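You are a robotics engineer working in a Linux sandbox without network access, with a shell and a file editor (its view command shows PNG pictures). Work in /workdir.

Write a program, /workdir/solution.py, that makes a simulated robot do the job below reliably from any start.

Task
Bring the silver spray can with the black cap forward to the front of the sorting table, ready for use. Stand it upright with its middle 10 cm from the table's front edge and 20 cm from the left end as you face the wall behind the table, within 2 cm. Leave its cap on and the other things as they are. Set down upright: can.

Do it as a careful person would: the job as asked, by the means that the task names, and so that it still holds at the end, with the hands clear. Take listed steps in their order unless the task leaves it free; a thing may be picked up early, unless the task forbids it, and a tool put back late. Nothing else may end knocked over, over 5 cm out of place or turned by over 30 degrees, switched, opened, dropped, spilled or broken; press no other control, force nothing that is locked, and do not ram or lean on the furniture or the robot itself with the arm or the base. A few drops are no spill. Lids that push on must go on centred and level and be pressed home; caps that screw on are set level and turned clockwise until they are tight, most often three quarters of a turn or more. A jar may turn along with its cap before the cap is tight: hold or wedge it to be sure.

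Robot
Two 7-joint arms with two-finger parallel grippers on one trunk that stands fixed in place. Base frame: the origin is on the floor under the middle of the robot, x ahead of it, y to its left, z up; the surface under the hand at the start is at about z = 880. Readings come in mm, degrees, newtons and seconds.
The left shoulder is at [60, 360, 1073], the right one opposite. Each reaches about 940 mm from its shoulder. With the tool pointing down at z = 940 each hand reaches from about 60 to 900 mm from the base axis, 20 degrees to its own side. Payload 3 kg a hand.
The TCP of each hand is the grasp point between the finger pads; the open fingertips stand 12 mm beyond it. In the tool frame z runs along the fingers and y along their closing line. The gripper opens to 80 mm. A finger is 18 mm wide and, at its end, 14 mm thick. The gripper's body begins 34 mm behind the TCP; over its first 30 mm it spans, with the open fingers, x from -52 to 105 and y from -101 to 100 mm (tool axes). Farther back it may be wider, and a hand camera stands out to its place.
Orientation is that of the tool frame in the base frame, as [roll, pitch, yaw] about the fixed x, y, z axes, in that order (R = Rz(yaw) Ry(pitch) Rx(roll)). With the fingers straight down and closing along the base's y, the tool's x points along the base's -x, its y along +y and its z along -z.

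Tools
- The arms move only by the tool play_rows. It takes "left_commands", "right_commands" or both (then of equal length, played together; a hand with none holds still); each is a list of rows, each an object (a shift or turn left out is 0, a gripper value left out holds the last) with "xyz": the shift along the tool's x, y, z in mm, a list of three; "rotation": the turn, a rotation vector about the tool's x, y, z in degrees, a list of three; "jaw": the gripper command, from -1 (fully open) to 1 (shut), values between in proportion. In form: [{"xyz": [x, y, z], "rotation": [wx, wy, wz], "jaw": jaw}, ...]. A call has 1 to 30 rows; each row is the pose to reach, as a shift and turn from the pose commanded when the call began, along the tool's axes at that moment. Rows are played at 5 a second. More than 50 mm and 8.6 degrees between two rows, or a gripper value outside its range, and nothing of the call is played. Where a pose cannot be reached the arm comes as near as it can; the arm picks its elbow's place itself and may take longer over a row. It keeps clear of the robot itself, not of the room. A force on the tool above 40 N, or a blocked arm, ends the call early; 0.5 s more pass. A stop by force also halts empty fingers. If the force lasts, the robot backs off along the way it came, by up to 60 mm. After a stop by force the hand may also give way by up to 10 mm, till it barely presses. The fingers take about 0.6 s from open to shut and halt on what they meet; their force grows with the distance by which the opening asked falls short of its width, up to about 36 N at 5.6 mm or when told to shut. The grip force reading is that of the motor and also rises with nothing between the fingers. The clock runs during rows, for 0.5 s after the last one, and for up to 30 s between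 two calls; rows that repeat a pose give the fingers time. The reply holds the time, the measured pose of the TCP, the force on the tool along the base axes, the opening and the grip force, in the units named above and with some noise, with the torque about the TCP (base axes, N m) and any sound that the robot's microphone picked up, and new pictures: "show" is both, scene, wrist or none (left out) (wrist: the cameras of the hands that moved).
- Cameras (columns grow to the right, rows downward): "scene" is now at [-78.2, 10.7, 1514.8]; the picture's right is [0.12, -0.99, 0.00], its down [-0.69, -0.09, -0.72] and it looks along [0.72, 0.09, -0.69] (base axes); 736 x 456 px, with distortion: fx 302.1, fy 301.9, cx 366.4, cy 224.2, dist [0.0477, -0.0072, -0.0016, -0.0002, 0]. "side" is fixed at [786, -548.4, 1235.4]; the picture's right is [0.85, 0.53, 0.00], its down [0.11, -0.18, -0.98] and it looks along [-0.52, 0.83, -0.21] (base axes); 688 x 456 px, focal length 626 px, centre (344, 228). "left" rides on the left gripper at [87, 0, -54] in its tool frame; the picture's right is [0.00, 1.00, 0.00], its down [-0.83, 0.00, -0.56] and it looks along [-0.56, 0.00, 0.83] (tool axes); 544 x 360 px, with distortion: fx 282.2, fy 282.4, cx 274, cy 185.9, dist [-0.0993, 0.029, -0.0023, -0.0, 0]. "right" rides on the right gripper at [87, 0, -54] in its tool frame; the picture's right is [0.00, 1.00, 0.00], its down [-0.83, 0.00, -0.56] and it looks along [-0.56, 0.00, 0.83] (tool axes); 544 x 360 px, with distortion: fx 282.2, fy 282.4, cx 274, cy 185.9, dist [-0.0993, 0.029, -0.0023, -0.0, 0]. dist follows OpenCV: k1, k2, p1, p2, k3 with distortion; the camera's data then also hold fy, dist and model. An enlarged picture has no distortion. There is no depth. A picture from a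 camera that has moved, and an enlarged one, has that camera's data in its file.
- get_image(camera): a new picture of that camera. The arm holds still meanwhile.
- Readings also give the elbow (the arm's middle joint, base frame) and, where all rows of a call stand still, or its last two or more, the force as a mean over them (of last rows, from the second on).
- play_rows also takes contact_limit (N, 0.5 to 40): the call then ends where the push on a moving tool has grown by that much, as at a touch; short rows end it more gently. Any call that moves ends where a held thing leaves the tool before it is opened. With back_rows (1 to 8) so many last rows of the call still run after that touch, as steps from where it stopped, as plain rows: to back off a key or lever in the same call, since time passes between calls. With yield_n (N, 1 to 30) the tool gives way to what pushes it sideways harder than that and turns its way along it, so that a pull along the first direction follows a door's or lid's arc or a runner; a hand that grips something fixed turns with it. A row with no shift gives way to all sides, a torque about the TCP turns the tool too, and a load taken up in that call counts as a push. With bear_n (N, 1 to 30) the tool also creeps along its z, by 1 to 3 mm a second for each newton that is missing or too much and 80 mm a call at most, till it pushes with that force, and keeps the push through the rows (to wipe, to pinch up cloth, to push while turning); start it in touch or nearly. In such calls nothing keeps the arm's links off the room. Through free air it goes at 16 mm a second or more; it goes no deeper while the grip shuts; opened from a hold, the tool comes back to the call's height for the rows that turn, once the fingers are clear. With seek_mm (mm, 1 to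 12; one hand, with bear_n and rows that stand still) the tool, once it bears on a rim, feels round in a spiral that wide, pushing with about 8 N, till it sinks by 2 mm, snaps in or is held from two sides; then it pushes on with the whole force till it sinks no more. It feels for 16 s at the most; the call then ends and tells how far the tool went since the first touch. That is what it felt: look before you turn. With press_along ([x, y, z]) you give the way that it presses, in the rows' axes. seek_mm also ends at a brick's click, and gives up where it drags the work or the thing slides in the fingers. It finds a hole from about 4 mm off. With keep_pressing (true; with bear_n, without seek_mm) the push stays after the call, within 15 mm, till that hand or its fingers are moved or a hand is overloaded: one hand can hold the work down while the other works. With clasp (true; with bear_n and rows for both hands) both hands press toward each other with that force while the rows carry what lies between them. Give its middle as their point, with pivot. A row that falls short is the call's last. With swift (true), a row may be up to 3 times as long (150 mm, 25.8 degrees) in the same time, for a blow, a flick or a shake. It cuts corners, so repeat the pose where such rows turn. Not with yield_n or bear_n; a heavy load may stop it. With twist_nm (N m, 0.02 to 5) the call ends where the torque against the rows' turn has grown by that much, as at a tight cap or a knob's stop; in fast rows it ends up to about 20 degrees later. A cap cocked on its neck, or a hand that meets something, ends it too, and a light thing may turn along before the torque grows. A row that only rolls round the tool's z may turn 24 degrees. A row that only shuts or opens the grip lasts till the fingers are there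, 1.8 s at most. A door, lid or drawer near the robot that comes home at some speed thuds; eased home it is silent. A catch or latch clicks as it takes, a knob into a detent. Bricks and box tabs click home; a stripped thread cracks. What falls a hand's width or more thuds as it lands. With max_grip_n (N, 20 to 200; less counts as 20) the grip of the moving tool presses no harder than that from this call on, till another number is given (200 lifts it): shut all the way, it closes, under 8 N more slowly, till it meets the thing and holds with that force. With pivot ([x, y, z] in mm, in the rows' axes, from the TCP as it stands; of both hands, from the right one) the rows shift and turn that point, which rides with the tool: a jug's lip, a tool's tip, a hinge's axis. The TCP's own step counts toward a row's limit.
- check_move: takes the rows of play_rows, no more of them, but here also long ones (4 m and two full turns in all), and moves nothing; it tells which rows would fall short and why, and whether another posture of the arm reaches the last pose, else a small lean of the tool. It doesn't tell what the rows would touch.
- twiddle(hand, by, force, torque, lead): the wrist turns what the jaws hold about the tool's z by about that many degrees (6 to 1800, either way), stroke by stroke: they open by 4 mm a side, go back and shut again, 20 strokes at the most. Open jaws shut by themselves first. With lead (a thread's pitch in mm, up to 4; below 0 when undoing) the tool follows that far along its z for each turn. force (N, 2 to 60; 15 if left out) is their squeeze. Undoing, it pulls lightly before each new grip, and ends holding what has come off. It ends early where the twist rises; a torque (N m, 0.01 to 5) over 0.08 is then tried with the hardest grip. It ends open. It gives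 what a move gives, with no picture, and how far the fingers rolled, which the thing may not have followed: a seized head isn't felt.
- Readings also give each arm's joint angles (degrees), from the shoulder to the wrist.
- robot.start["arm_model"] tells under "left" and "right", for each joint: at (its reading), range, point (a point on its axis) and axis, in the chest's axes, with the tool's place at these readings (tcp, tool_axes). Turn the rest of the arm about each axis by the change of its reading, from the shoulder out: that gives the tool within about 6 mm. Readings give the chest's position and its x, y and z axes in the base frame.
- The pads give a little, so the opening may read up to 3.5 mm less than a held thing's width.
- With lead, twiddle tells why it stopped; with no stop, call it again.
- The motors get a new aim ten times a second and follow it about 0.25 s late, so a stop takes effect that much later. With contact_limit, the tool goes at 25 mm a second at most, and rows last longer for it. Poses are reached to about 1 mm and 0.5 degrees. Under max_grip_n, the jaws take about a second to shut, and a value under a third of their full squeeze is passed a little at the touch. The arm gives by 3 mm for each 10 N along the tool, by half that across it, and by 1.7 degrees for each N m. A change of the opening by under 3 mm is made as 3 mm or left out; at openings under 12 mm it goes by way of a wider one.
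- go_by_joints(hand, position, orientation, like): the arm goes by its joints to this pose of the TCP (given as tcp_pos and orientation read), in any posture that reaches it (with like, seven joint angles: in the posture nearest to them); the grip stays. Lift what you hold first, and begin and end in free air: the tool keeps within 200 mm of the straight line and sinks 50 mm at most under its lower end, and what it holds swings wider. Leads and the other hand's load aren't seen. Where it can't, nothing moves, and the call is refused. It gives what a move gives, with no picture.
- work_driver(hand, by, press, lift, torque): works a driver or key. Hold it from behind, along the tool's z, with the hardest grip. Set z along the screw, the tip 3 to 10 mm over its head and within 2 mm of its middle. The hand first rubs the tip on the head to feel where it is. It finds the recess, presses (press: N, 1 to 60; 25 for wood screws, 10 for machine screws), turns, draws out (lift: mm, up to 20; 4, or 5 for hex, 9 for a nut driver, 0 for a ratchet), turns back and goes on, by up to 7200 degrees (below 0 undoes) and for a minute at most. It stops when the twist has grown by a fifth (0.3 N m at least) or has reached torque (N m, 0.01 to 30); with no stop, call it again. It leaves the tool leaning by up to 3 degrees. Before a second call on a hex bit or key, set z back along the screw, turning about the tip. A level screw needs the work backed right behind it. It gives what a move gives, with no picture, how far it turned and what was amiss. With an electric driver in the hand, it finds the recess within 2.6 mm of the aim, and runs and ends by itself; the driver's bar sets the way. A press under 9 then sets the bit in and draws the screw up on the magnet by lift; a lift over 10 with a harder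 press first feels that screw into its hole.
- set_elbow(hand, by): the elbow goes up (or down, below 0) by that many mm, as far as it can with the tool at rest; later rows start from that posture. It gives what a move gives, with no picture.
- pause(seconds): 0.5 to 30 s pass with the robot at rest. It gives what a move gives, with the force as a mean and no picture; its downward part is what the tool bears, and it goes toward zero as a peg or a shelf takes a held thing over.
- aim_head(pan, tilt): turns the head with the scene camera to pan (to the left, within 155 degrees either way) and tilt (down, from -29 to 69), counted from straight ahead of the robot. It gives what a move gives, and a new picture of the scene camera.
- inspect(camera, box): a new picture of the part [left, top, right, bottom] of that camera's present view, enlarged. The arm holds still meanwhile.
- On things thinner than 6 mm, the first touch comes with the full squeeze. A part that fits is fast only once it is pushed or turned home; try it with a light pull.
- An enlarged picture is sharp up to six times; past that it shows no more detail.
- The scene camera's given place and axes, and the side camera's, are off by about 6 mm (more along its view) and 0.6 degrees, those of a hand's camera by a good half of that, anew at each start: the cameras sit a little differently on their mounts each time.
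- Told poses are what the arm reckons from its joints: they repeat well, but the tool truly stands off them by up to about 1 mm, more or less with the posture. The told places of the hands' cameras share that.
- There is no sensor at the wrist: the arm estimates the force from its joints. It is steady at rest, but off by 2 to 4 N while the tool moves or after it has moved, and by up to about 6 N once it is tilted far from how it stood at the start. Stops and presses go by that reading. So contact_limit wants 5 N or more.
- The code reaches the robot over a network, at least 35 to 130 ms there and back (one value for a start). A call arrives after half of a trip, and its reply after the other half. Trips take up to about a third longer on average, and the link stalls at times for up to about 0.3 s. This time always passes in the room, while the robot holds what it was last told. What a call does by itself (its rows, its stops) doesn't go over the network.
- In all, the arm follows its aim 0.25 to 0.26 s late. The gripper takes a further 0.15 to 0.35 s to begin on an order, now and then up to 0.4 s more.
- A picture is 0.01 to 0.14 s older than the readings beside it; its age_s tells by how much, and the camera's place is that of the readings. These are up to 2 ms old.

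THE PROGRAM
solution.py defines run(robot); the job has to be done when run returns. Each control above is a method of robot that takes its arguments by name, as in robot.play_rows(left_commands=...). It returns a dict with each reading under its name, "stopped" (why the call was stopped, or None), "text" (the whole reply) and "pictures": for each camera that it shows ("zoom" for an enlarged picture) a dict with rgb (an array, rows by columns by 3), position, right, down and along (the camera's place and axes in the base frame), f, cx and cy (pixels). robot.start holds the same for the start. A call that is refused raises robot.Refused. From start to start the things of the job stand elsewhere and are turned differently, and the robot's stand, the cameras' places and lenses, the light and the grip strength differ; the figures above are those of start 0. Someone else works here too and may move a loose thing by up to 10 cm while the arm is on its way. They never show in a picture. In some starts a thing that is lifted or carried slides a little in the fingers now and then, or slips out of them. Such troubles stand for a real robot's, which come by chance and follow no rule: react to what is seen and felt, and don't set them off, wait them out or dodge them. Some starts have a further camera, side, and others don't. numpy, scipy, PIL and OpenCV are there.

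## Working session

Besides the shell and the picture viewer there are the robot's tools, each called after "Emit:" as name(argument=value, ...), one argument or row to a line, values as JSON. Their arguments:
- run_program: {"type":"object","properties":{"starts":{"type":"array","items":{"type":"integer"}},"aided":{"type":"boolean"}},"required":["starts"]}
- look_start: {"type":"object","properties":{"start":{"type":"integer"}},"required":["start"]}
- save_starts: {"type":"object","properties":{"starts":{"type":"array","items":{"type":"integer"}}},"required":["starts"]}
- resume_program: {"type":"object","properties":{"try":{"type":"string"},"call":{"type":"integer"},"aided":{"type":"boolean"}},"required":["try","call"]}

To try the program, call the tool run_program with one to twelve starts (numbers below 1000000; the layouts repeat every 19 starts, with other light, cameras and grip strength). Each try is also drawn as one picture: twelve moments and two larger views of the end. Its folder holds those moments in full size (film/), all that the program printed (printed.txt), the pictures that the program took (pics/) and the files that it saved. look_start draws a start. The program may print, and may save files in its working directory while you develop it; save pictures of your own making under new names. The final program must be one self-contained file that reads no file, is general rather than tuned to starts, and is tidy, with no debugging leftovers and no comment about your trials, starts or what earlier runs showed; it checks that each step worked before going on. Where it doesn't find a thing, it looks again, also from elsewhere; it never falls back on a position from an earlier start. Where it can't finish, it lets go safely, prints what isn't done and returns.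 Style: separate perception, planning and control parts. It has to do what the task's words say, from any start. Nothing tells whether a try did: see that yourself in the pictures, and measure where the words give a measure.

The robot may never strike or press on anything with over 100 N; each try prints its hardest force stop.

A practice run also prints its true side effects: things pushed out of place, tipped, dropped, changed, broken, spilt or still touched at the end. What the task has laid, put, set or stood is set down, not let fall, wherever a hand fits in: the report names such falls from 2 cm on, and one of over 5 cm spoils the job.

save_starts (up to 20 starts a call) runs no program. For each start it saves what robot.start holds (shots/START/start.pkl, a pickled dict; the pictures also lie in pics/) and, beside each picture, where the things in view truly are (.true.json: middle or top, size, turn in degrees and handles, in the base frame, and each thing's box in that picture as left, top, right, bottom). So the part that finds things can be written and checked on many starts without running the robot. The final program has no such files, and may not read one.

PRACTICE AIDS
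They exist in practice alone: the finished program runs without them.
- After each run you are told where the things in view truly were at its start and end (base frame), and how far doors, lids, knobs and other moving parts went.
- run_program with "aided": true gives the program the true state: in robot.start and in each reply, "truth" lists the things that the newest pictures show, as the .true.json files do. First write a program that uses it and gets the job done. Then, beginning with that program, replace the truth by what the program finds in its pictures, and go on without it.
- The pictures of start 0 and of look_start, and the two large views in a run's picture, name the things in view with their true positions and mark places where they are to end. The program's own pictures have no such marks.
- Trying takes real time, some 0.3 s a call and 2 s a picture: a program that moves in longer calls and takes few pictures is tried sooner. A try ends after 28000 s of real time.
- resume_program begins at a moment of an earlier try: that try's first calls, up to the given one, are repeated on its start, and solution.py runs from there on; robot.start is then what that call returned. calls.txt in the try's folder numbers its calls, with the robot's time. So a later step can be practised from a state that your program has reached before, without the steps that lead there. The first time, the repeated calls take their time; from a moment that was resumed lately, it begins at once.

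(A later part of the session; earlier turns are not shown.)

```bash
cd /workdir; cat shots/2/pics/000_scene.true.json; echo; python3 -c "
import pickle,json,numpy as np
for i in range(19):
    d=pickle.load(open(f'shots/{i}/start.pkl','rb'))
    T={}
    for c in d['pictures']:
        for t in json.load(open(f'shots/{i}/pics/000_{c}.true.json'))['things']: T[t['name']]=t
    p=d['pictures']['scene']
    print(i,'L',d['left_tcp_pos'],'R',d['right_tcp_pos'],'head',d['head pan, tilt'], 'side' in d['pictures'],p['position'],p['f'],p.get('dist')[:2],'L f',d['pictures']['left']['f'])
    for n,t in T.items():
        if n in('capped cleaner can','tied video cable','parts bin'): print('    ',n,t.get('centre'),t.get('size'),t.get('yaw'),t.get('foot_top_z'))
"
```

```text
{"time_s": 0.0, "things": [{"name": "capped cleaner can", "centre": [799.0, -159.0, 962.0], "size": [64.0, 64.0, 165.0], "yaw": -113.0, "tilt": 0, "foot_top_z": [880.0, 1045.0], "box": [400, 84, 429, 147]}, {"name": "sorting table", "top": [560.0, -500.0, 880.0], "size": [600.0, 1360.0], "yaw": -180.0}, {"name": "parts bin", "centre": [680.0, -380.0, 950.0], "size": [290.0, 320.0, 140.0], "yaw": -90.0, "tilt": 0, "foot_top_z": [880.0, 1020.0], "box": [435, 83, 607, 208]}, {"name": "tied video cable", "centre": [370.0, -298.0, 889.0], "size": [128.0, 86.0, 19.0], "yaw": -100.0, "tilt": 0, "foot_top_z": [880.0, 899.0], "box": [470, 240, 535, 274]}, {"name": "can cap", "centre": [799.0, -159.0, 1063.0], "size": [44.0, 44.0, 35.0], "yaw": -113.0, "tilt": 0, "foot_top_z": [1045.0, 1080.0], "box": [409, 68, 428, 90]}, {"name": "laptop battery", "centre": [360.0, -500.0, 890.0], "size": [205.0, 48.0, 20.0], "yaw": -75.0, "tilt": 0, "foot_top_z": [880.0, 900.0], "box": [550, 236, 650, 279]}, {"name": "parts bin", "centre":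 [680.0, -710.0, 950.0], "size": [290.0, 320.0, 140.0], "yaw": -90.0, "tilt": 0, "foot_top_z": [880.0, 1020.0], "box": [559, 77, 757, 204]}]}
0 L [577.8, 206.0, 1103.7] R [510.6, -163.0, 1187.4] head [7.1, 43.8] True [ -78.2   10.7 1514.8] 302.1 [ 0.0477 -0.0072] L f 282.2
     capped cleaner can [520.0, 29.0, 962.0] [64.0, 64.0, 165.0] -82.0 [880.0, 1045.0]
     tied video cable [470.0, -253.0, 889.0] [128.0, 86.0, 19.0] -100.0 [880.0, 899.0]
     parts bin [780.0, -380.0, 950.0] [290.0, 320.0, 140.0] -90.0 [880.0, 1020.0]
1 L [558.0, 182.3, 1144.7] R [494.8, -268.5, 1153.3] head [-10.8, 38.7] True [ -75.1  -17.  1522.6] 279.0 [ 0.0477 -0.0072] L f 282.2
     capped cleaner can [651.0, 23.0, 962.0] [64.0, 64.0, 165.0] -1.0 [880.0, 1045.0]
     tied video cable [452.0, -270.0, 889.0] [128.0, 86.0, 19.0] -100.0 [880.0, 899.0]
     parts bin [730.0, -430.0, 950.0] [290.0, 320.0, 140.0] -90.0 [880.0, 1020.0]
2 L [541.6, 127.4, 1186.8] R [539.6, -358.1, 1157.5] head [-2.3, 48.4] True [ -81.7   -3.4 1507.9] 361.2 [ 0.0477 -0.0072] L f 282.2
     capped cleaner can [799.0, -159.0, 962.0] [64.0, 64.0, 165.0] -113.0 [880.0, 1045.0]
     parts bin [680.0, -710.0, 950.0] [290.0, 320.0, 140.0] -90.0 [880.0, 1020.0]
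     tied video cable [370.0, -298.0, 889.0] [128.0, 86.0, 19.0] -100.0 [880.0, 899.0]
3 L [525.6, 190.6, 1208.1] R [579.3, -260.2, 1205.3] head [18.4, 42.2] True [ -80.7   27.8 1517.2] 295.7 [ 0.0477 -0.0072] L f 282.2
     capped cleaner can [451.0, -18.0, 962.0] [64.0, 64.0, 165.0] -148.0 [880.0, 1045.0]
     tied video cable [420.0, -179.0, 889.0] [128.0, 86.0, 19.0] -100.0 [880.0, 899.0]
     parts bin [730.0, -430.0, 950.0] [290.0, 320.0, 140.0] -90.0 [880.0, 1020.0]
4 L [583.7, 255.0, 1109.6] R [668.4, -163.9, 1115.2] head [1.2, 41.2] True [ -75.4    2.  1518.6] 295.5 [ 0.0477 -0.0072] L f 282.2
     capped cleaner can [815.0, 74.0, 962.0] [64.0, 64.0, 165.0] -18.0 [880.0, 1045.0]
     parts bin [730.0, -380.0, 950.0] [290.0, 320.0, 140.0] -90.0 [880.0, 1020.0]
     tied video cable [420.0, -260.0, 889.0] [128.0, 86.0, 19.0] -100.0 [880.0, 899.0]
5 L [522.9, 323.6, 1204.8] R [647.0, -176.0, 1204.3] head [18.3, 54.5] True [ -91.8   23.9 1499.5] 310.6 [ 0.0477 -0.0072] L f 282.2
     capped cleaner can [550.0, 73.0, 962.0] [64.0, 64.0, 165.0] -20.0 [880.0, 1045.0]
     parts bin [780.0, -380.0, 950.0] [290.0, 320.0, 140.0] -90.0 [880.0, 1020.0]
     tied video cable [408.0, -220.0, 889.0] [128.0, 86.0, 19.0] -100.0 [880.0, 899.0]
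6 L [489.2, 200.5, 1193.3] R [572.7, -286.4, 1136.2] head [-1.0, 43.2] True [-7.7000e+01 -1.5000e+00  1.5156e+03] 329.0 [ 0.0477 -0.0072] L f 282.2
     capped cleaner can [927.0, -21.0, 962.0] [64.0, 64.0, 165.0] -168.0 [880.0, 1045.0]
     tied video cable [470.0, -130.0, 889.0] [128.0, 86.0, 19.0] -100.0 [880.0, 899.0]
     parts bin [780.0, -380.0, 950.0] [290.0, 320.0, 140.0] -90.0 [880.0, 1020.0]
7 L [558.4, 229.2, 1176.7] R [622.8, -211.3, 1103.2] head [5.3, 44.6] True [ -78.5    7.9 1513.5] 308.1 [ 0.0477 -0.0072] L f 282.2
     capped cleaner can [490.0, 38.0, 962.0] [64.0, 64.0, 165.0] 135.0 [880.0, 1045.0]
     tied video cable [420.0, -240.0, 889.0] [128.0, 86.0, 19.0] -100.0 [880.0, 899.0]
     parts bin [730.0, -430.0, 950.0] [290.0, 320.0, 140.0] -90.0 [880.0, 1020.0]
8 L [489.7, 158.1, 1190.9] R [491.2, -291.6, 1127.1] head [-4.8, 49.7] True [ -83.2   -6.8 1506. ] 296.9 [ 0.0477 -0.0072] L f 282.2
     capped cleaner can [484.0, -156.0, 962.0] [64.0, 64.0, 165.0] -70.0 [880.0, 1045.0]
     tied video cable [420.0, -290.0, 889.0] [128.0, 86.0, 19.0] -100.0 [880.0, 899.0]
     parts bin [730.0, -380.0, 950.0] [290.0, 320.0, 140.0] -90.0 [880.0, 1020.0]
9 L [474.6, 217.7, 1195.6] R [649.5, -253.5, 1210.6] head [3.4, 48.7] True [ -82.1    4.9 1507.5] 316.3 [ 0.0477 -0.0072] L f 282.2
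     capped cleaner can [787.0, 104.0, 962.0] [64.0, 64.0, 165.0] 132.0 [880.0, 1045.0]
     parts bin [780.0, -330.0, 950.0] [290.0, 320.0, 140.0] -90.0 [880.0, 1020.0]
     tied video cable [412.0, -170.0, 889.0] [128.0, 86.0, 19.0] -100.0 [880.0, 899.0]
10 L [611.5, 322.7, 1114.0] R [517.4, -216.3, 1205.2] head [-15.6, 43.9] True [ -80.8  -23.2 1514.6] 271.5 [ 0.0477 -0.0072] L f 282.2
     capped cleaner can [712.0, 7.0, 962.0] [64.0, 64.0, 165.0] -22.0 [880.0, 1045.0]
     tied video cable [420.0, -143.0, 889.0] [128.0, 86.0, 19.0] -100.0 [880.0, 899.0]
     parts bin [730.0, -380.0, 950.0] [290.0, 320.0, 140.0] -90.0 [880.0, 1020.0]
11 L [547.8, 266.3, 1176.5] R [514.7, -164.4, 1119.4] head [1.3, 40.4] True [ -74.9    2.1 1519.9] 335.7 [ 0.0477 -0.0072] L f 282.2
     capped cleaner can [703.0, -58.0, 962.0] [64.0, 64.0, 165.0] 23.0 [880.0, 1045.0]
     tied video cable [420.0, -107.0, 889.0] [128.0, 86.0, 19.0] -100.0 [880.0, 899.0]
     parts bin [730.0, -330.0, 950.0] [290.0, 320.0, 140.0] -90.0 [880.0, 1020.0]
12 L [478.1, 234.5, 1183.3] R [562.9, -157.0, 1175.4] head [-7.2, 40.5] True [ -75.6  -11.1 1519.8] 288.8 [ 0.0477 -0.0072] L f 282.2
     capped cleaner can [622.0, 46.0, 962.0] [64.0, 64.0, 165.0] 4.0 [880.0, 1045.0]
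     tied video cable [420.0, -120.0, 889.0] [128.0, 86.0, 19.0] -100.0 [880.0, 899.0]
     parts bin [730.0, -380.0, 950.0] [290.0, 320.0, 140.0] -90.0 [880.0, 1020.0]
13 L [561.7, 130.5, 1180.6] R [541.4, -312.1, 1190.9] head [-15.0, 47.7] True [ -83.9  -21.5 1508.9] 358.3 [ 0.0477 -0.0072] L f 282.2
     capped cleaner can [706.0, -165.0, 962.0] [64.0, 64.0, 165.0] 139.0 [880.0, 1045.0]
     tied video cable [420.0, -304.0, 889.0] [128.0, 86.0, 19.0] -100.0 [880.0, 899.0]
     parts bin [730.0, -380.0, 950.0] [290.0, 320.0, 140.0] -90.0 [880.0, 1020.0]
14 L [432.0, 285.3, 1132.5] R [671.7, -186.3, 1126.9] head [4.4, 54.6] True [ -88.3    5.9 1499.3] 379.5 [ 0.0477 -0.0072] L f 282.2
     capped cleaner can [463.0, 117.0, 962.0] [64.0, 64.0, 165.0] -115.0 [880.0, 1045.0]
     parts bin [680.0, -380.0, 950.0] [290.0, 320.0, 140.0] -90.0 [880.0, 1020.0]
     tied video cable [315.0, -220.0, 889.0] [128.0, 86.0, 19.0] -100.0 [880.0, 899.0]
15 L [524.4, 269.7, 1135.0] R [508.7, -149.3, 1119.6] head [16.0, 40.5] True [ -78.3   24.6 1519.8] 299.7 [ 0.0477 -0.0072] L f 282.2
     capped cleaner can [451.0, 17.0, 962.0] [64.0, 64.0, 165.0] -173.0 [880.0, 1045.0]
     tied video cable [350.0, -220.0, 889.0] [128.0, 86.0, 19.0] -100.0 [880.0, 899.0]
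     parts bin [730.0, -380.0, 950.0] [290.0, 320.0, 140.0] -90.0 [880.0, 1020.0]
16 L [504.1, 165.4, 1114.4] R [625.6, -277.4, 1139.9] head [20.8, 39.4] True [ -79.9   32.  1521.4] 379.8 [ 0.0477 -0.0072] L f 282.2
     capped cleaner can [876.0, -48.0, 962.0] [64.0, 64.0, 165.0] -77.0 [880.0, 1045.0]
     parts bin [730.0, -380.0, 950.0] [290.0, 320.0, 140.0] -90.0 [880.0, 1020.0]
     tied video cable [420.0, -302.0, 889.0] [128.0, 86.0, 19.0] -100.0 [880.0, 899.0]
17 L [546.4, 110.0, 1208.3] R [436.6, -386.9, 1193.3] head [-18.4, 46.4] True [ -84.2  -26.6 1510.8] 338.1 [ 0.0477 -0.0072] L f 282.2
     capped cleaner can [591.0, -211.0, 962.0] [64.0, 64.0, 165.0] -146.0 [880.0, 1045.0]
     tied video cable [392.0, -270.0, 889.0] [128.0, 86.0, 19.0] -100.0 [880.0, 899.0]
     parts bin [780.0, -430.0, 950.0] [290.0, 320.0, 140.0] -90.0 [880.0, 1020.0]
18 L [505.3, 134.6, 1165.9] R [483.8, -360.3, 1145.3] head [-17.8, 43.9] True [ -81.8  -26.5 1514.6] 364.7 [ 0.0477 -0.0072] L f 282.2
     capped cleaner can [755.0, -212.0, 962.0] [64.0, 64.0, 165.0] 93.0 [880.0, 1045.0]
     tied video cable [470.0, -181.0, 889.0] [128.0, 86.0, 19.0] -100.0 [880.0, 899.0]
     parts bin [780.0, -430.0, 950.0] [290.0, 320.0, 140.0] -90.0 [880.0, 1020.0]
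```

View /workdir/runs/002_start2/pics/000_scene.png

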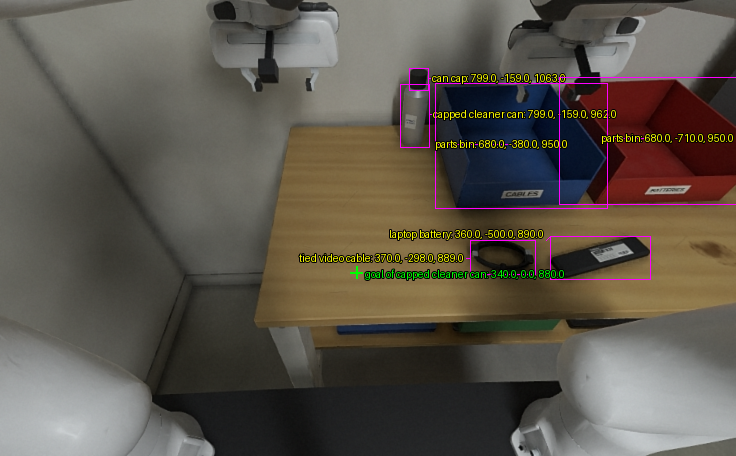

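View /workdir/runs/002_start2/pics/000_side.png

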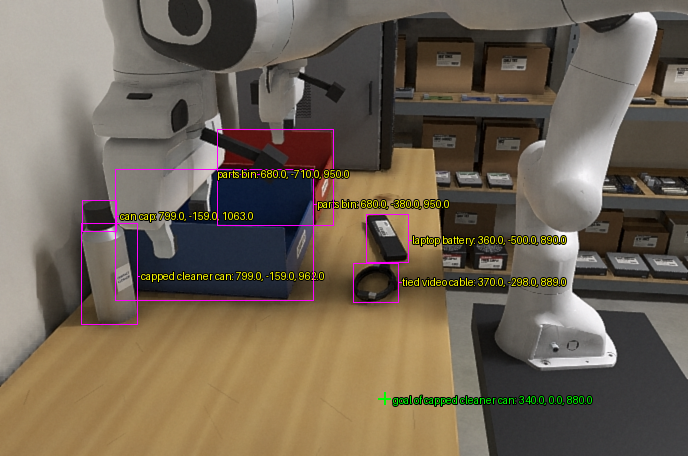

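```bash
mkdir -p /workdir/dev && cd /workdir/dev && cat > kin.py <<'EOF'
import numpy as np
def unit(v):
    v=np.asarray(v,float); return v/np.linalg.norm(v,axis=-1,keepdims=True)
def spin(axis, angle):
    x,y,z=axis; K=np.array([[0,-z,y],[z,0,-x],[-y,x,0]])
    a=np.asarray(angle,float)[...,None,None]
    return np.eye(3)+np.sin(a)*K+(1-np.cos(a))*(K@K)
def mv(R,v): return np.einsum('...ij,...j->...i',R,v)
def tr(R): return np.swapaxes(R,-1,-2)
def angle_about(a,p,q):
    return np.arctan2(np.cross(p,q)@a,(p*q).sum(-1)-(p@a)*(q@a))
def two_turns(a,b,p,q,sign):
    c=a@b; n=np.cross(a,b)
    al=(c*(p@b)-q@a)/(c*c-1); be=(c*(q@a)-p@b)/(c*c-1)
    g=((p*p).sum(-1)-al**2-be**2-2*al*be*c)/(n@n)
    g=np.sqrt(np.where(g>=0,g,np.nan))
    m=al[:,None]*a+be[:,None]*b+sign*g[:,None]*n
    return angle_about(a,m,q),angle_about(b,p,m)
class Arm:
    def __init__(s,start,hand):
        m=start['arm_model'][hand]; C=np.array(start['chest axes']).T; o=np.array(start['chest position'])
        s.hand=hand
        s.at=np.radians(m['at']); s.lo,s.hi=np.radians(m['range']).T
        s.point=np.array(m['point'])@C.T+o; s.axis=unit(np.array(m['axis'])@C.T)
        s.tcp=C@m['tcp']+o; s.R=C@np.array(m['tool_axes']).T
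        s.build()
    def build(s):
        P,A=s.point,s.axis; z=s.R[:,2]
        fore=A[4]*np.sign(A[4]@(P[4]-P[3])); W=P[4]
        side=A[5]*(1 if s.hand=='right' else -1)
        hub=P[6]+z*((W-P[6])@z)
        B=[]
        for t in (0,.25,.5,.75): B.append((2,P[1]+(P[2]-P[1])*t,68))
        for t in (-65,0,65): B+= [(1,P[1]+A[1]*t,65),(2,P[3]+A[3]*t*.85,60)]
        for t in (330,275,220): B.append((4,W-fore*t,62))
        for t,u,r in ((170,50,48),(115,80,42),(60,85,45),(0,80,52)): B.append((4,W-fore*t+side*u,r))
        B+=[(5,W,58),(5,(W+hub)/2,58),(5,hub,56),(5,hub-35*z,52),(6,hub+60*z,50),(6,hub+95*z,50)]
        s.link=np.array([b[0] for b in B]); s.ball=np.array([b[1] for b in B]); s.rad=np.array([b[2] for b in B],float)
    def frames(s,q):
        q=np.atleast_2d(q); R=np.broadcast_to(np.eye(3),(len(q),3,3)); t=np.zeros((len(q),3)); out=[]
        for i in range(7):
            Ri=spin(s.axis[i],q[:,i]-s.at[i]); t=t+mv(R,s.point[i]-Ri@s.point[i]); R=R@Ri; out.append((R,t))
        return out
    def fk(s,q):
        R,t=s.frames(q)[-1]; return R@s.tcp+t,R@s.R
    def balls(s,q):
        F=s.frames(q); return np.stack([F[l][0]@b+F[l][1] for l,b in zip(s.link,s.ball)],1)
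    def postures(s,pos,R,step=2.):
        P,A=s.point,s.axis; S,W=P[0],P[4]
        d7=np.arange(s.lo[6],s.hi[6],np.radians(step))-s.at[6]
        G=R@s.R.T; R7=spin(A[6],-d7); G6=G@R7
        w=(mv(R7,W-P[6])+P[6]-s.tcp)@G.T+pos
        u,v=W-P[3],S-P[3]; h=(u-v)@A[3]
        ru,rv=np.linalg.norm(np.cross(u,A[3])),np.linalg.norm(np.cross(v,A[3]))
        c=(ru**2+rv**2+h*h-((w-S)**2).sum(1))/(2*ru*rv)
        bend=np.arccos(np.where(abs(c)<=1,c,np.nan)); mid=angle_about(A[3],u,v)
        out=[]
        for s4 in (1,-1):
            d4=mid+s4*bend; R4=spin(A[3],d4)
            for s5 in (1,-1):
                d5,d6=two_turns(A[4],A[5],mv(tr(G6),S-w),mv(tr(R4),v)+P[3]-W,s5)
                R3=G6@tr(R4@spin(A[4],d5)@spin(A[5],d6))
                for s1 in (1,-1):
                    d1,d2=two_turns(A[0],A[1],np.broadcast_to(A[2],(len(d7),3)),R3@A[2],s1)
                    rest=tr(spin(A[0],d1)@spin(A[1],d2))@R3
                    n=unit(np.cross(A[2],A[1])); d3=angle_about(A[2],np.broadcast_to(n,(len(d7),3)),rest@n)
                    out.append(np.stack([d1,d2,d3,d4,d5,d6,d7],1))
        q=np.concatenate(out)+s.at; q=(q-s.lo)%(2*np.pi)+s.lo
        return q[(q<=s.hi).all(1)]
def level(az,pitch=0,up=True):
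    a,p=np.radians([az,pitch]); z=np.array([np.cos(a)*np.cos(p),np.sin(a)*np.cos(p),-np.sin(p)])
    y=np.array([np.sin(a),-np.cos(a),0])*(1 if up else -1)
    return np.stack([np.cross(y,z),y,z],1)
EOF
cat > t1.py <<'EOF'
import pickle,cv2,time
from kin import *
def proj(p,X):
    d=X-p['position']; return np.stack([d@p['right']/(d@p['along'])*p['f']+p['cx'],d@p['down']/(d@p['along'])*p['f']+p['cy']],-1),d@p['along']
ims=[]
for i,c in ((0,'scene'),(2,'side'),(12,'scene'),(0,'side')):
    d=pickle.load(open(f'../shots/{i}/start.pkl','rb')); p=d['pictures'][c]; im=p['rgb'].copy()
    for h in('left','right'):
        a=Arm(d,h); uv,z=proj(p,a.balls(a.at)[0])
        for u,zz,r,l in zip(uv,z,a.rad,a.link):
            if zz>100 and l>=4: cv2.circle(im,tuple(int(x) for x in u),int(r*p['f']/zz),(255,0,0),1)
    ims.append(cv2.copyMakeBorder(im,0,0,0,736-im.shape[1],0))
cv2.imwrite('../pics/o.png',np.vstack([np.hstack(ims[:2]),np.hstack(ims[2:])])[...,::-1])
t=time.time(); R=level(60); q=a.postures(np.array([520,29,1000.]),R); print(len(q),time.time()-t)
p,RR=a.fk(q); print(abs(p-[520,29,1000]).max(),abs(RR-R).max(),R)
EOF
python3 t1.py
```

```text
119 0.004518747329711914
0.02946697738855164 1.55146087674848e-06 [[ 0.         0.8660254  0.5      ]
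 [ 0.        -0.5        0.8660254]
 [ 1.         0.        -0.       ]]
```

View /workdir/pics/o.png

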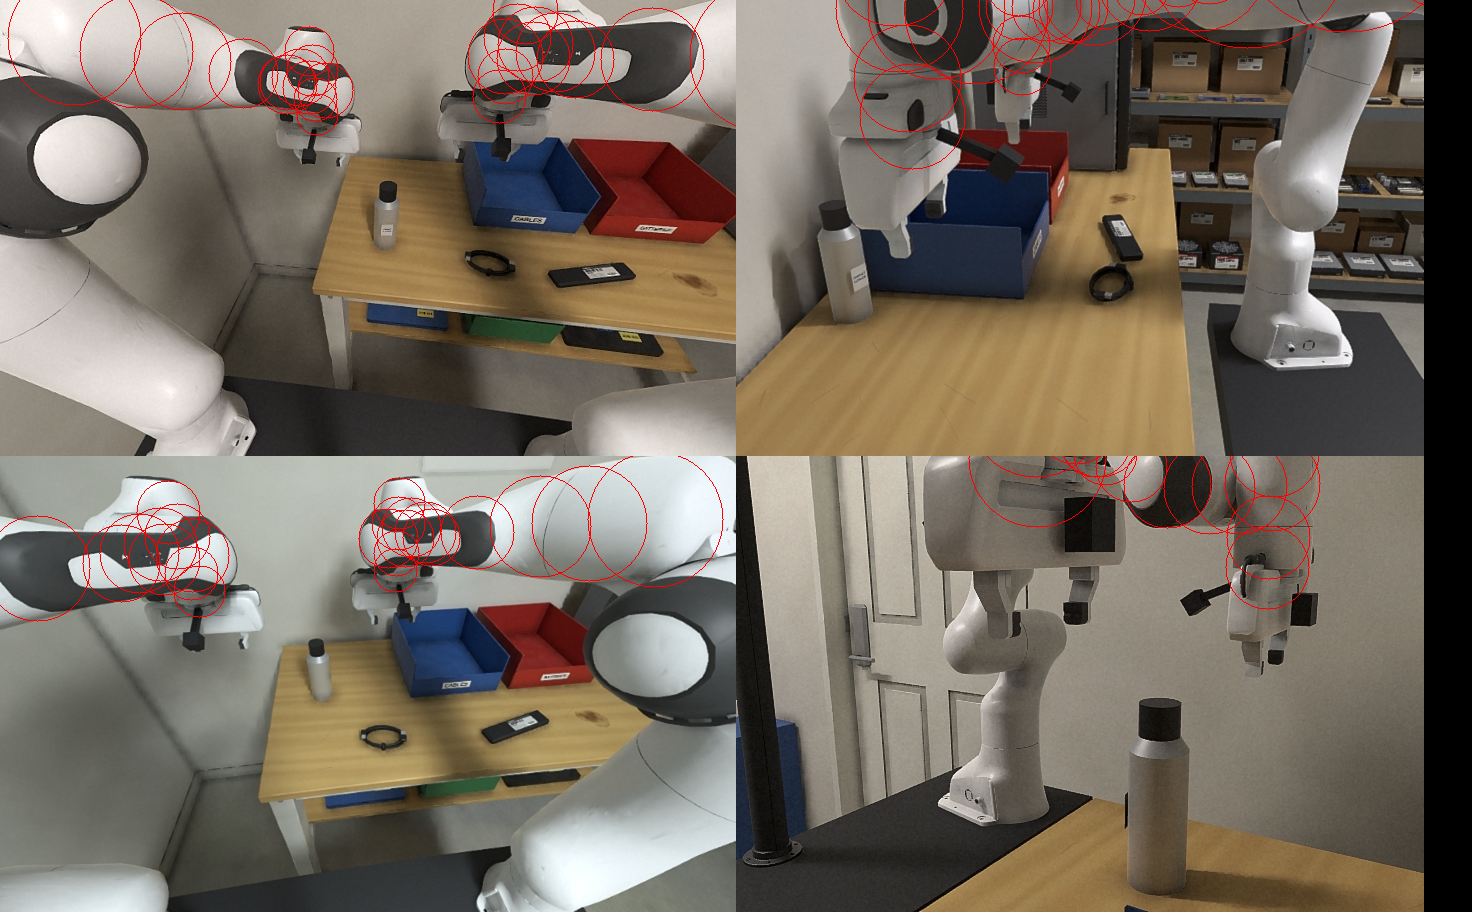

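```bash
cd /workdir/dev && cat > truth.py <<'EOF'
import pickle,json,numpy as np
def load(i):
    d=pickle.load(open(f'/workdir/shots/{i}/start.pkl','rb')); T={}
    for c in d['pictures']:
        for t in json.load(open(f'/workdir/shots/{i}/pics/000_{c}.true.json'))['things']:
            if t['name']=='parts bin' and t['centre'][1]<-550: continue
            T[t['name']]=t
    b=T['parts bin']['centre']
    return d,dict(can=np.array(T['capped cleaner can']['centre'][:2]),bin=np.array(b[:2]),corner=np.array([b[0]-440,b[1]+580]),goal=np.array([b[0]-340,b[1]+380]),cable=np.array(T['tied video cable']['centre'][:2]),yaw=T['capped cleaner can']['yaw'])
EOF
cat > t2.py <<'EOF'
from kin import *; from truth import load
import sys
def boxd(P,lo,hi):
    c=(np.array(lo)+hi)/2; h=(np.array(hi)-lo)/2; d=abs(P-c)-h
    return np.linalg.norm(np.maximum(d,0),axis=-1)+np.minimum(d.max(-1),0)
def env(P,t):
    c=t['corner']; b=t['bin']
    return np.minimum.reduce([boxd(P,[c[0],-1500,0],[c[0]+640,c[1],880]),boxd(P,[b[0]-160,-1500,880],[b[0]+160,b[1]+145,1020]),c[0]+650-P[...,0],c[1]+600-P[...,1]])
HB=np.array([[x,y,z,r] for x,z,r in((0,-58,26),(0,-95,33)) for y in (-78,-40,0,40,78)]+[[0,s*47,0,14] for s in(1,-1)]+[[0,s*52,-22,16] for s in(1,-1)]+[[87,0,-54,22],[-36,0,-55,22]],float)
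for i in range(19):
    d,t=load(i)
    print(i,t['can'],t['goal'])
    for h in('left','right'):
        a=Arm(d,h)
        for name,p in(('pick',t['can']),('put ',t['goal'])):
            if name=='put ' and i>5: continue
            s=''
            for az in range(-120,121,10):
                R=level(az); pos=np.array([*p,1005])-4*R[:,2]
                hc=(env(pos+HB[:,:3]@R.T,t)-HB[:,3]).min()
                q=a.postures(pos,R)
                q=q[((q-a.lo).min(1)>.1)&((a.hi-q).min(1)>.1)]
                if len(q)==0: s+='   .'; continue
                c=(env(a.balls(q),t)-a.rad).min(1).max()
                s+='%4d'%min(c,hc)
            print('   ',h[0],name,s)
print('          ',''.join('%4d'%a for a in range(-120,121,10)))
EOF
python3 t2.py
```

```text
0 [520.  29.] [440.   0.]
    l pick   67  67  67  67  67  67  67  67   .   .  67  67  67  67  67  67  67  67  67  67  67  49   9   .   .
    l put    67  67  67  67  67  67  67   .   .  67  67  67  67  67  67  67  67  67  67  67  67  67  67  44   9
    r pick    .   .   .  65  67  67  67  67  67  67  67  67  67  67  67   .   .   .  67  67  67  49   9 -15  -1
    r put    67  67  67  67  67  67  67  67  67  67  67  67  67  67  67  67   .   .  67  67  67  67  67  43   9
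1 [651.  23.] [390. -50.]
    l pick   67  67  67  67  67  67  67  67   .   .   .  67  67  67  67  67  67  67  51  24  13   .   .   .   .
    l put    67  67  67  67  67  67   .   .  67  67  67  67  67  67  67  67  67  67  67  67  67  67  67  43   .
    r pick    .   .   .   .   .  43  53  62  67  67  67  67  67  67  67   .   .  67  51  24  13  10  13  24  38
    r put    67  67  67  67  67  67  67  67  67  67  67  67  67  67  67  67   .   .  67  67  67  67  67  43   9
2 [ 799. -159.] [340.   0.]
    l pick    .   .   .   .  -1  12  28  34  28  13  -2 -16 -35 -48   .   .   .   .   .   .   .   .   .   .   .
    l put    67  67  67  67  67  67   .   .  67  67  67  67  67  67  67  67  67  67  67  67  67  67  67  43   9
    r pick    .   .   .   .   .  12  28  34  28  13  -2 -16 -35   .   . -70 -70 -70 -70 -70 -70 -70 -64   .   .
    r put    67  67  67  67  67  67  67  67  67  67  67  67  67  67  67  67  67   .   .  67  67  67  67  44   9
3 [451. -18.] [390. -50.]
    l pick   67  67  67  67  67  67  67   .   .  67  67  67  67  67  67  67  67  67  67  67  67  67  28  -1   .
    l put    67  67  67  67  67  67   .   .  67  67  67  67  67  67  67  67  67  67  67  67  67  67  67  43   .
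    r pick   67  67  67  67  67  67  67  67  67  67  67  67  67  67  67  67   .   .  67  67  67  67  28  -1   1
    r put    67  67  67  67  67  67  67  67  67  67  67  67  67  67  67  67   .   .  67  67  67  67  67  44   9
4 [815.  74.] [390.   0.]
    l pick    .   .  -2  14  32  46  62  67  67   .   .  67  67  67  67  67  58  45  22   .   .   .   .   .   .
    l put    67  67  67  67  67  67  67   .   .  67  67  67  67  67  67  67  67  67  67  67  67  67  67  43   9
    r pick    .   .   .   .   .   .   .   .   .  33  53  67  67  67  67   .  67  67  43  25  14  11   .   .   .
    r put    67  67  67  67  67  67  67  67  67  67  67  67  67  67  67  67   .   .  67  67  67  67  67  44   9
5 [550.  73.] [440.   0.]
    l pick   67  67  67  67  67  67  67  67   .   .   .  67  67  67  67  67  67  67  67  67  67  41  19  24   .
    l put    67  67  67  67  67  67  67   .   .  67  67  67  67  67  67  67  67  67  67  67  67  67  67  43   9
    r pick    .   .   .   .   .  58  66  67  67  67  67  67  67  67  67  67   .   .  67  67  67  41  19  24  43
    r put    67  67  67  67  67  67  67  67  67  67  67  67  67  67  67  67   .   .  67  67  67  67  67  44   9
6 [927. -21.] [440.   0.]
    l pick    .   .   .   .   .   .   .   .   .   .   .   .   .   .   .   .   .   .   .   .   .   .   .   .   .
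    r pick    .   .   .   .   .   .   .   .   .   .   .  44  44  33   .  28   3 -26 -51   .   .   .   .   .   .
7 [490.  38.] [390. -50.]
    l pick   67  67  67  67  67  67  67  67   .   .  67  67  67  67  67  67  67  67  67  67  67  58  36  39  57
    r pick    .   .   .  67  67  67  67  67  67  67  67  67  67  67  67  67   .   .  67  67  67  59  36  39  57
8 [ 484. -156.] [390.   0.]
    l pick   59  64  67  67  67  67   .   .   .  67  67  67  67  67  66  61  57  40  23   .   .   .   .   .   .
    r pick   59  64  67  67  67  67  67  67  67  67  67  67  67  67   .   .  57  40  23   7  -6 -25 -37 -50 -70
9 [787. 104.] [440.  50.]
    l pick    .   .  67  67  67  67  67  67  67  67   .   .  67  67  67  67  67  48  23   5   .   .   .   .   .
    r pick    .   .   .   .   .   .   .   .   .  33  53  67  67  67  67   .   .  48  23   5  -5  -8   .   .   .
10 [712.   7.] [390.   0.]
    l pick   53  67  67  67  67  67  67  67  67   .   .  67  67  67  67  67  43   4 -22   .   .   .   .   .   .
    r pick    .   .   .   .   .   .  41  53  62  67  67  67  67  67   .   .   1   3 -23 -41 -52 -55 -52 -41 -28
11 [703. -58.] [390.  50.]
    l pick   62  67  67  67  67  67  67  67   .   .  48  34  16   0 -13 -23 -29 -53   .   .   .   .   .   .   .
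    r pick    .   .   .   .   .  49  57  66  67  64  48  34  16   0   .   . -29 -53 -71 -71 -71 -71 -71 -71 -71
12 [622.  46.] [390.   0.]
    l pick   67  67  67  67  67  67  67  67   .   .   .  67  67  67  67  67  67  67  46   7 -13 -16   .   .   .
    r pick    .   .   .   .   .  37  53  62  67  67  67  67  67  67  67   .   .  67  46   7 -13 -16 -13  -2  16
13 [ 706. -165.] [390.   0.]
    l pick    .  43  51  60  51  43  35  28   .   7  -8 -22 -41 -48 -48 -55   .   .   .   .   .   .   .   .   .
    r pick    .   .   .  49  51  43  35  28  22   7  -8 -22 -41   .   . -55 -65 -65 -71 -71 -71 -71 -71 -71 -71
14 [463. 117.] [340.   0.]
    l pick   67  67  67  67  67  67  67  67  67   .  67  67  67  67  67  67  67  67  67  67  67  67  58  67  67
    r pick    .   .   .   .   .  67  67  67  67  67  67  67  67  67  67  67   .   .   .  67  67  67  58  67  67
15 [451.  17.] [390.   0.]
    l pick   67  67  67  67  67  67  67   .   .  67  67  67  67  67  67  67  67  67  67  67  67  67  24 -11 -13
    r pick    .  67  67  67  67  67  67  67  67  67  67  67  67  67  67  67   .   .  67  67  67  67  25 -11 -12
16 [876. -48.] [390.   0.]
    l pick    .   .   .   .   . -14   1  16  22 -13  37  45  54  45  33   .   .   .   .   .   .   .   .   .   .
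    r pick    .   .   .   .   .   .   .   .  22  29  37  45  54  45   .  11 -23 -53 -66 -67 -70   .   .   .   .
17 [ 591. -211.] [440. -50.]
    l pick   39  47  55  64  67  67  67   .   .  52  43  35  28  22  18  14   0   .   .   .   .   .   .   .   .
    r pick   39  47  55  64  67  67  67  67  60  52  43  35  28   .   .  14   0 -16 -33 -43 -48 -48 -65 -70 -70
18 [ 755. -212.] [440. -50.]
    l pick    .   .   .  63  54  46  38  31   .  10  -5 -19 -38 -48   .   .   .   .   .   .   .   .   .   .   .
    r pick    .   .   .  37  53  46  38  31  25  10  -5 -19 -38   .   . -52 -64 -64 -70 -70 -70 -70 -70 -70   .
           -120-110-100 -90 -80 -70 -60 -50 -40 -30 -20 -10   0  10  20  30  40  50  60  70  80  90 100 110 120
```

```bash
cd /workdir/dev && cat > t3.py <<'EOF'
from kin import *; from truth import load
from t2h import *
np.set_printoptions(precision=0,suppress=True,linewidth=200)
for i,h,az in ((0,'left',-70),(0,'left',0),(0,'right',10),(0,'right',80),(2,'left',-50),(6,'right',5)):
    d,t=load(i); a=Arm(d,h); R=level(az); pos=np.array([*t['can'],1005])-4*R[:,2]
    q=a.postures(pos,R,12); B=a.balls(q); c=(env(B,t)-a.rad).min(1)
    F=a.frames(q); el=F[3][0]@a.point[3]+F[3][1]; w=F[4][0]@a.point[4]+F[4][1]
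    print(i,h,az)
    for k in range(len(q)):
        if c[k]>15: print('  ',np.degrees(q[k]),int(c[k]),el[k],w[k])
EOF
python3 - <<'EOF'
s=open('/workdir/dev/t2.py').read(); open('/workdir/dev/t2h.py','w').write(s[:s.index('for i in range(19)')])
EOF
python3 t3.py
```

```text
0 left -70
   [ 122.  -96. -101.  149.  -13.  -21.   91.] 65 [ 294.  583. 1024.] [ 365.  197. 1003.]
   [ 123.  -93. -104.  148.  -26.  -22.  103.] 47 [ 298.  581. 1037.] [367. 198. 985.]
   [ 124.  -89. -107.  146.  -37.  -24.  115.] 29 [ 303.  577. 1052.] [373. 200. 968.]
   [-58.  96.  79. 149. -13. -21.  91.] 65 [ 294.  583. 1024.] [ 365.  197. 1003.]
   [-57.  93.  76. 148. -26. -22. 103.] 47 [ 298.  581. 1037.] [367. 198. 985.]
   [-56.  89.  73. 146. -37. -24. 115.] 29 [ 303.  577. 1052.] [373. 200. 968.]
   [123. -97. -94. 123. 159.  -3. -77.] 39 [ 301.  577. 1031.] [ 529.  257. 1025.]
   [123. -95. -92. 125. 150.  -3. -65.] 59 [ 301.  579. 1043.] [ 523.  255. 1042.]
   [123. -93. -91. 126. 140.  -1. -53.] 71 [ 300.  581. 1058.] [ 514.  251. 1058.]
   [122. -89. -91. 129. 131.   1. -41.] 71 [ 299.  583. 1078.] [ 502.  247. 1072.]
   [122. -83. -91. 131. 124.   6. -29.] 71 [ 296.  583. 1109.] [ 488.  242. 1082.]
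   [121. -74. -92. 134. 118.  13. -17.] 71 [ 289.  577. 1158.] [ 472.  236. 1089.]
   [122. -58. -95. 137. 116.  26.  -5.] 71 [ 273.  548. 1235.] [ 455.  230. 1093.]
   [ 125.  -35. -101.  140.  118.   44.    7.] 71 [ 239.  473. 1322.] [ 438.  224. 1092.]
   [ 152.  -11. -129.  142.  125.   64.   19.] 71 [ 190.  357. 1373.] [ 421.  217. 1088.]
   [-91. -17. 113. 145. 134.  81.  31.] 71 [ 138.  241. 1367.] [ 405.  212. 1080.]
   [-77. -36. 100. 147. 145.  93.  43.] 71 [  95.  149. 1320.] [ 391.  207. 1069.]
   [-73. -53.  98. 148. 157. 101.  55.] 71 [  61.   88. 1253.] [ 380.  203. 1055.]
   [-57.  97.  86. 123. 159.  -3. -77.] 39 [ 301.  577. 1031.] [ 528.  257. 1025.]
   [-57.  95.  88. 125. 150.  -3. -65.] 59 [ 301.  579. 1043.] [ 523.  255. 1042.]
   [-57.  93.  89. 126. 140.  -1. -53.] 71 [ 300.  581. 1058.] [ 514.  251. 1058.]
   [-58.  89.  89. 129. 131.   1. -41.] 71 [ 299.  583. 1078.] [ 502.  247. 1072.]
   [-58.  83.  89. 131. 124.   6. -29.] 71 [ 296.  583. 1109.] [ 488.  242. 1082.]
   [-59.  74.  88. 134. 118.  13. -17.] 71 [ 289.  577. 1158.] [ 472.  236. 1089.]
   [-58.  58.  85. 137. 116.  26.  -5.] 71 [ 273.  548. 1235.] [ 455.  230. 1093.]
   [-55.  35.  79. 140. 118.  44.   7.] 71 [ 239.  473. 1322.] [ 438.  224. 1092.]
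   [-29.  11.  51. 142. 125.  64.  19.] 71 [ 190.  358. 1373.] [ 421.  217. 1088.]
   [ 89.  17. -67. 145. 134.  81.  31.] 71 [ 138.  241. 1367.] [ 405.  212. 1080.]
   [103.  36. -80. 147. 145.  93.  43.] 71 [  95.  149. 1320.] [ 391.  207. 1069.]
   [107.  53. -82. 148. 157. 101.  55.] 71 [  61.   87. 1253.] [ 380.  203. 1055.]
0 left 0
   [ 146.  -51.  -98.  147. -153.  102.  -53.] 66 [ 315.  434. 1264.] [ 309.   99. 1058.]
   [ 151.  -33. -101.  146. -141.   93.  -41.] 72 [ 262.  379. 1329.] [ 309.   87. 1072.]
   [ -67.  -17.  116.  141. -121.   59.  -17.] 72 [  77.  213. 1364.] [ 309.   55. 1089.]
   [ -52.  -44.   99.  138. -114.   37.   -5.] 72 [ -17.  130. 1291.] [ 309.   37. 1093.]
   [ -50.  -67.   93.  135. -112.   18.    7.] 72 [ -65.   83. 1192.] [ 309.   18. 1092.]
   [ -50.  -81.   90.  132. -115.    7.   19.] 72 [ -77.   68. 1122.] [ 309.    0. 1088.]
   [ -51.  -88.   90.  130. -123.    1.   31.] 72 [ -76.   63. 1083.] [ 309.  -16. 1080.]
   [ -51.  -92.   90.  127. -131.   -2.   43.] 72 [ -73.   62. 1060.] [ 309.  -31. 1069.]
   [ -52.  -95.   91.  125. -141.   -4.   55.] 72 [ -69.   62. 1046.] [ 309.  -43. 1055.]
   [ -52.  -96.   92.  123. -151.   -5.   67.] 72 [ -67.   62. 1035.] [ 309.  -52. 1039.]
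   [ -52.  -98.   93.  122. -161.   -6.   79.] 72 [ -65.   62. 1026.] [ 309.  -57. 1022.]
   [ -34.   51.   82.  147. -153.  102.  -53.] 66 [ 315.  434. 1264.] [ 309.   99. 1058.]
   [ -29.   33.   79.  146. -141.   93.  -41.] 72 [ 262.  379. 1329.] [ 309.   87. 1072.]
   [  -6.   13.   56.  144. -130.   79.  -29.] 72 [ 181.  304. 1372.] [ 309.   72. 1082.]
   [ 113.   17.  -64.  141. -121.   59.  -17.] 72 [  77.  213. 1364.] [ 309.   55. 1089.]
   [ 128.   44.  -81.  138. -114.   37.   -5.] 72 [ -17.  130. 1291.] [ 309.   37. 1093.]
   [ 130.   67.  -87.  135. -112.   18.    7.] 72 [ -65.   83. 1192.] [ 309.   18. 1092.]
   [ 130.   81.  -90.  132. -115.    7.   19.] 72 [ -77.   68. 1122.] [ 309.    0. 1088.]
   [ 129.   88.  -90.  130. -123.    1.   31.] 72 [ -76.   63. 1083.] [ 309.  -16. 1080.]
   [ 129.   92.  -90.  127. -131.   -2.   43.] 72 [ -72.   62. 1060.] [ 309.  -31. 1069.]
   [ 128.   95.  -89.  125. -141.   -4.   55.] 72 [ -69.   62. 1046.] [ 309.  -43. 1055.]
   [ 128.   96.  -88.  123. -151.   -5.   67.] 72 [ -67.   62. 1035.] [ 309.  -52. 1039.]
   [ 128.   98.  -87.  122. -161.   -6.   79.] 72 [ -65.   62. 1026.] [ 309.  -57. 1022.]
0 right 10
   [ 151.  -50. -101.  142. -158.   92.  -53.] 62 [ 319. -410. 1266.] [ 324.  -77. 1058.]
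   [ 158.  -33. -107.  141. -148.   85.  -41.] 72 [ 266. -358. 1326.] [ 322.  -65. 1071.]
   [ -88.  -14.  138.  137. -131.   60.  -17.] 72 [ 109. -221. 1365.] [ 317.  -33. 1089.]
   [ -59.  -33.  108.  134. -126.   45.   -5.] 72 [  29. -154. 1325.] [ 313.  -15. 1093.]
   [ -53.  -52.  100.  132. -124.   31.    7.] 72 [ -28. -106. 1259.] [ 310.    3. 1092.]
   [ -51.  -66.   96.  129. -126.   20.   19.] 72 [ -58.  -80. 1192.] [ 307.   21. 1088.]
   [ -51.  -77.   94.  127. -130.   13.   31.] 72 [ -70.  -68. 1140.] [ 304.   37. 1080.]
   [ -51.  -84.   93.  124. -137.    8.   43.] 72 [ -73.  -63. 1102.] [ 302.   51. 1069.]
   [ -51.  -89.   93.  122. -144.    4.   55.] 72 [ -72.  -61. 1074.] [ 300.   63. 1055.]
   [ -52.  -93.   93.  120. -153.    2.   67.] 72 [ -71.  -61. 1052.] [ 298.   72. 1039.]
   [ -52.  -96.   94.  119. -162.    1.   79.] 72 [ -70.  -63. 1034.] [ 297.   77. 1022.]
   [ -29.   50.   79.  142. -158.   92.  -53.] 62 [ 319. -410. 1266.] [ 324.  -77. 1058.]
   [ -22.   33.   73.  141. -148.   85.  -41.] 72 [ 266. -358. 1326.] [ 322.  -65. 1071.]
   [   1.   16.   50.  139. -139.   74.  -29.] 72 [ 194. -293. 1363.] [ 320.  -50. 1082.]
   [  92.   14.  -42.  137. -131.   60.  -17.] 72 [ 109. -221. 1365.] [ 317.  -33. 1089.]
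   [ 121.   33.  -72.  134. -126.   45.   -5.] 72 [  29. -154. 1325.] [ 313.  -15. 1093.]
   [ 127.   52.  -80.  132. -124.   31.    7.] 71 [ -28. -106. 1259.] [ 310.    3. 1092.]
   [ 129.   66.  -84.  129. -126.   20.   19.] 71 [ -58.  -80. 1192.] [ 307.   21. 1088.]
   [ 129.   77.  -86.  127. -130.   13.   31.] 71 [ -70.  -68. 1140.] [ 304.   37. 1080.]
   [ 129.   84.  -87.  124. -137.    8.   43.] 71 [ -73.  -63. 1102.] [ 302.   51. 1069.]
   [ 129.   89.  -87.  122. -144.    4.   55.] 71 [ -72.  -61. 1074.] [ 300.   63. 1055.]
   [ 128.   93.  -87.  120. -153.    2.   67.] 71 [ -71.  -61. 1052.] [ 298.   72. 1039.]
   [ 128.   96.  -86.  119. -162.    1.   79.] 71 [ -70.  -63. 1034.] [ 297.   77. 1022.]
0 right 80
   [132. -66. -95. 130.  99.  19.   7.] 63 [ 316. -522. 1196.] [ 473. -177. 1092.]
   [ 147.  -26. -119.  133.  113.   54.   19.] 68 [ 247. -393. 1339.] [ 455. -174. 1088.]
   [-119.  -16.  144.  135.  126.   78.   31.] 68 [ 175. -252. 1359.] [ 439. -171. 1080.]
   [-85. -35. 109. 138. 139.  94.  43.] 68 [ 119. -149. 1315.] [ 424. -168. 1069.]
   [-77. -54. 102. 139. 152. 104.  55.] 68 [  80.  -84. 1247.] [ 412. -166. 1055.]
   [-48.  66.  85. 130.  99.  19.   7.] 63 [ 316. -522. 1196.] [ 473. -177. 1092.]
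   [-33.  26.  61. 133. 113.  54.  19.] 68 [ 247. -393. 1339.] [ 455. -174. 1088.]
   [ 61.  16. -36. 135. 126.  78.  31.] 68 [ 175. -252. 1359.] [ 439. -171. 1080.]
   [ 95.  35. -71. 138. 139.  94.  43.] 68 [ 119. -149. 1315.] [ 424. -168. 1069.]
   [103.  54. -78. 139. 152. 104.  55.] 68 [  80.  -84. 1247.] [ 412. -166. 1055.]
   [132. -96. -86. 130.  81.  -7.   7.] 53 [ 331. -540. 1048.] [ 473. -177. 1092.]
   [131. -99. -86. 133.  67. -10.  19.] 38 [ 328. -541. 1032.] [ 455. -174. 1088.]
   [130. -99. -91. 139.  28. -11.  55.] 32 [ 323. -547. 1024.] [ 412. -166. 1055.]
   [129. -98. -93. 141.  15. -11.  67.] 31 [ 322. -549. 1023.] [ 404. -165. 1039.]
   [129. -98. -96. 141.   1. -11.  79.] 31 [ 321. -549. 1022.] [ 398. -164. 1022.]
   [130. -97. -99. 141. -12. -11.  91.] 32 [ 321. -549. 1021.] [ 397. -164. 1003.]
   [ 130.  -97. -102.  140.  -26.  -11.  103.] 31 [ 322. -547. 1020.] [ 399. -164.  985.]
   [ 130.  -96. -104.  138.  -39.  -11.  115.] 29 [ 323. -546. 1019.] [ 405. -165.  968.]
   [-48.  96.  94. 130.  81.  -7.   7.] 53 [ 331. -540. 1048.] [ 473. -177. 1092.]
   [-49.  99.  94. 133.  67. -10.  19.] 38 [ 328. -541. 1032.] [ 455. -174. 1088.]
   [-50.  99.  89. 139.  28. -11.  55.] 32 [ 323. -547. 1024.] [ 412. -166. 1055.]
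   [-51.  98.  87. 141.  15. -11.  67.] 31 [ 322. -549. 1023.] [ 404. -165. 1039.]
   [-51.  98.  84. 141.   1. -11.  79.] 31 [ 321. -549. 1022.] [ 398. -164. 1022.]
   [-50.  97.  81. 141. -12. -11.  91.] 32 [ 321. -549. 1021.] [ 397. -164. 1003.]
   [-50.  97.  78. 140. -26. -11. 103.] 31 [ 322. -547. 1020.] [ 399. -164.  985.]
   [-50.  96.  76. 138. -39. -11. 115.] 29 [ 323. -546. 1019.] [ 405. -165.  968.]
2 left -50
   [  3.  98.  87.  61. -30. -16. 115.] 29 [ 367.  261. 1022.] [602. -49. 968.]
   [-158.  -58. -160.   58.  140.   25.   19.] 68 [ 336.  216. 1172.] [ 641.  -16. 1088.]
   [-129.  -59.  151.   63.  158.   37.   43.] 68 [ 284.  145. 1173.] [ 617.  -36. 1069.]
   [  4.  91.  96.  45. 102.  -3. -17.] 69 [ 369.  255. 1075.] [ 683.   19. 1089.]
   [  5.  77.  67.  51. 120.   8.  -5.] 69 [ 368.  258. 1114.] [ 669.    8. 1093.]
   [ 11.  66.  44.  55. 131.  18.   7.] 68 [ 356.  244. 1148.] [ 655.   -4. 1092.]
   [ 22.  58.  20.  58. 140.  25.  19.] 68 [ 336.  216. 1173.] [ 641.  -16. 1088.]
   [ 37.  56.  -5.  61. 149.  32.  31.] 68 [ 311.  181. 1181.] [ 629.  -26. 1080.]
   [ 51.  59. -29.  63. 158.  37.  43.] 68 [ 284.  145. 1173.] [ 617.  -36. 1069.]
6 right 5
   [-143.  -75.  136.   37. -107.   13.  -29.] 29 [ 351. -215. 1100.] [ 720.  -82. 1082.]
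   [  37.   74.  -44.   37. -107.   13.  -29.] 29 [ 351. -215. 1100.] [ 720.  -82. 1082.]
   [-134.  -98.   78.   48.  -11.   -7.  -65.] 30 [ 337. -190. 1043.] [ 724. -119. 1042.]
   [-134.  -97.   78.   47.  -24.   -6.  -53.] 25 [ 339. -191. 1052.] [ 723. -109. 1058.]
   [-135.  -94.   81.   43.  -40.   -4.  -41.] 25 [ 341. -194. 1064.] [ 722.  -97. 1071.]
   [-137.  -85.  101.   37.  -73.    3.  -29.] 30 [ 348. -206. 1083.] [ 720.  -82. 1082.]
   [  46.   98. -102.   48.  -11.   -7.  -65.] 30 [ 337. -190. 1043.] [ 724. -119. 1042.]
   [  46.   97. -102.   47.  -24.   -6.  -53.] 25 [ 339. -191. 1052.] [ 723. -109. 1058.]
   [ 45.  94. -99.  43. -40.  -4. -41.] 25 [ 341. -194. 1064.] [ 722.  -97. 1071.]
   [ 43.  85. -79.  37. -73.   3. -29.] 30 [ 348. -206. 1083.] [ 720.  -82. 1082.]
```

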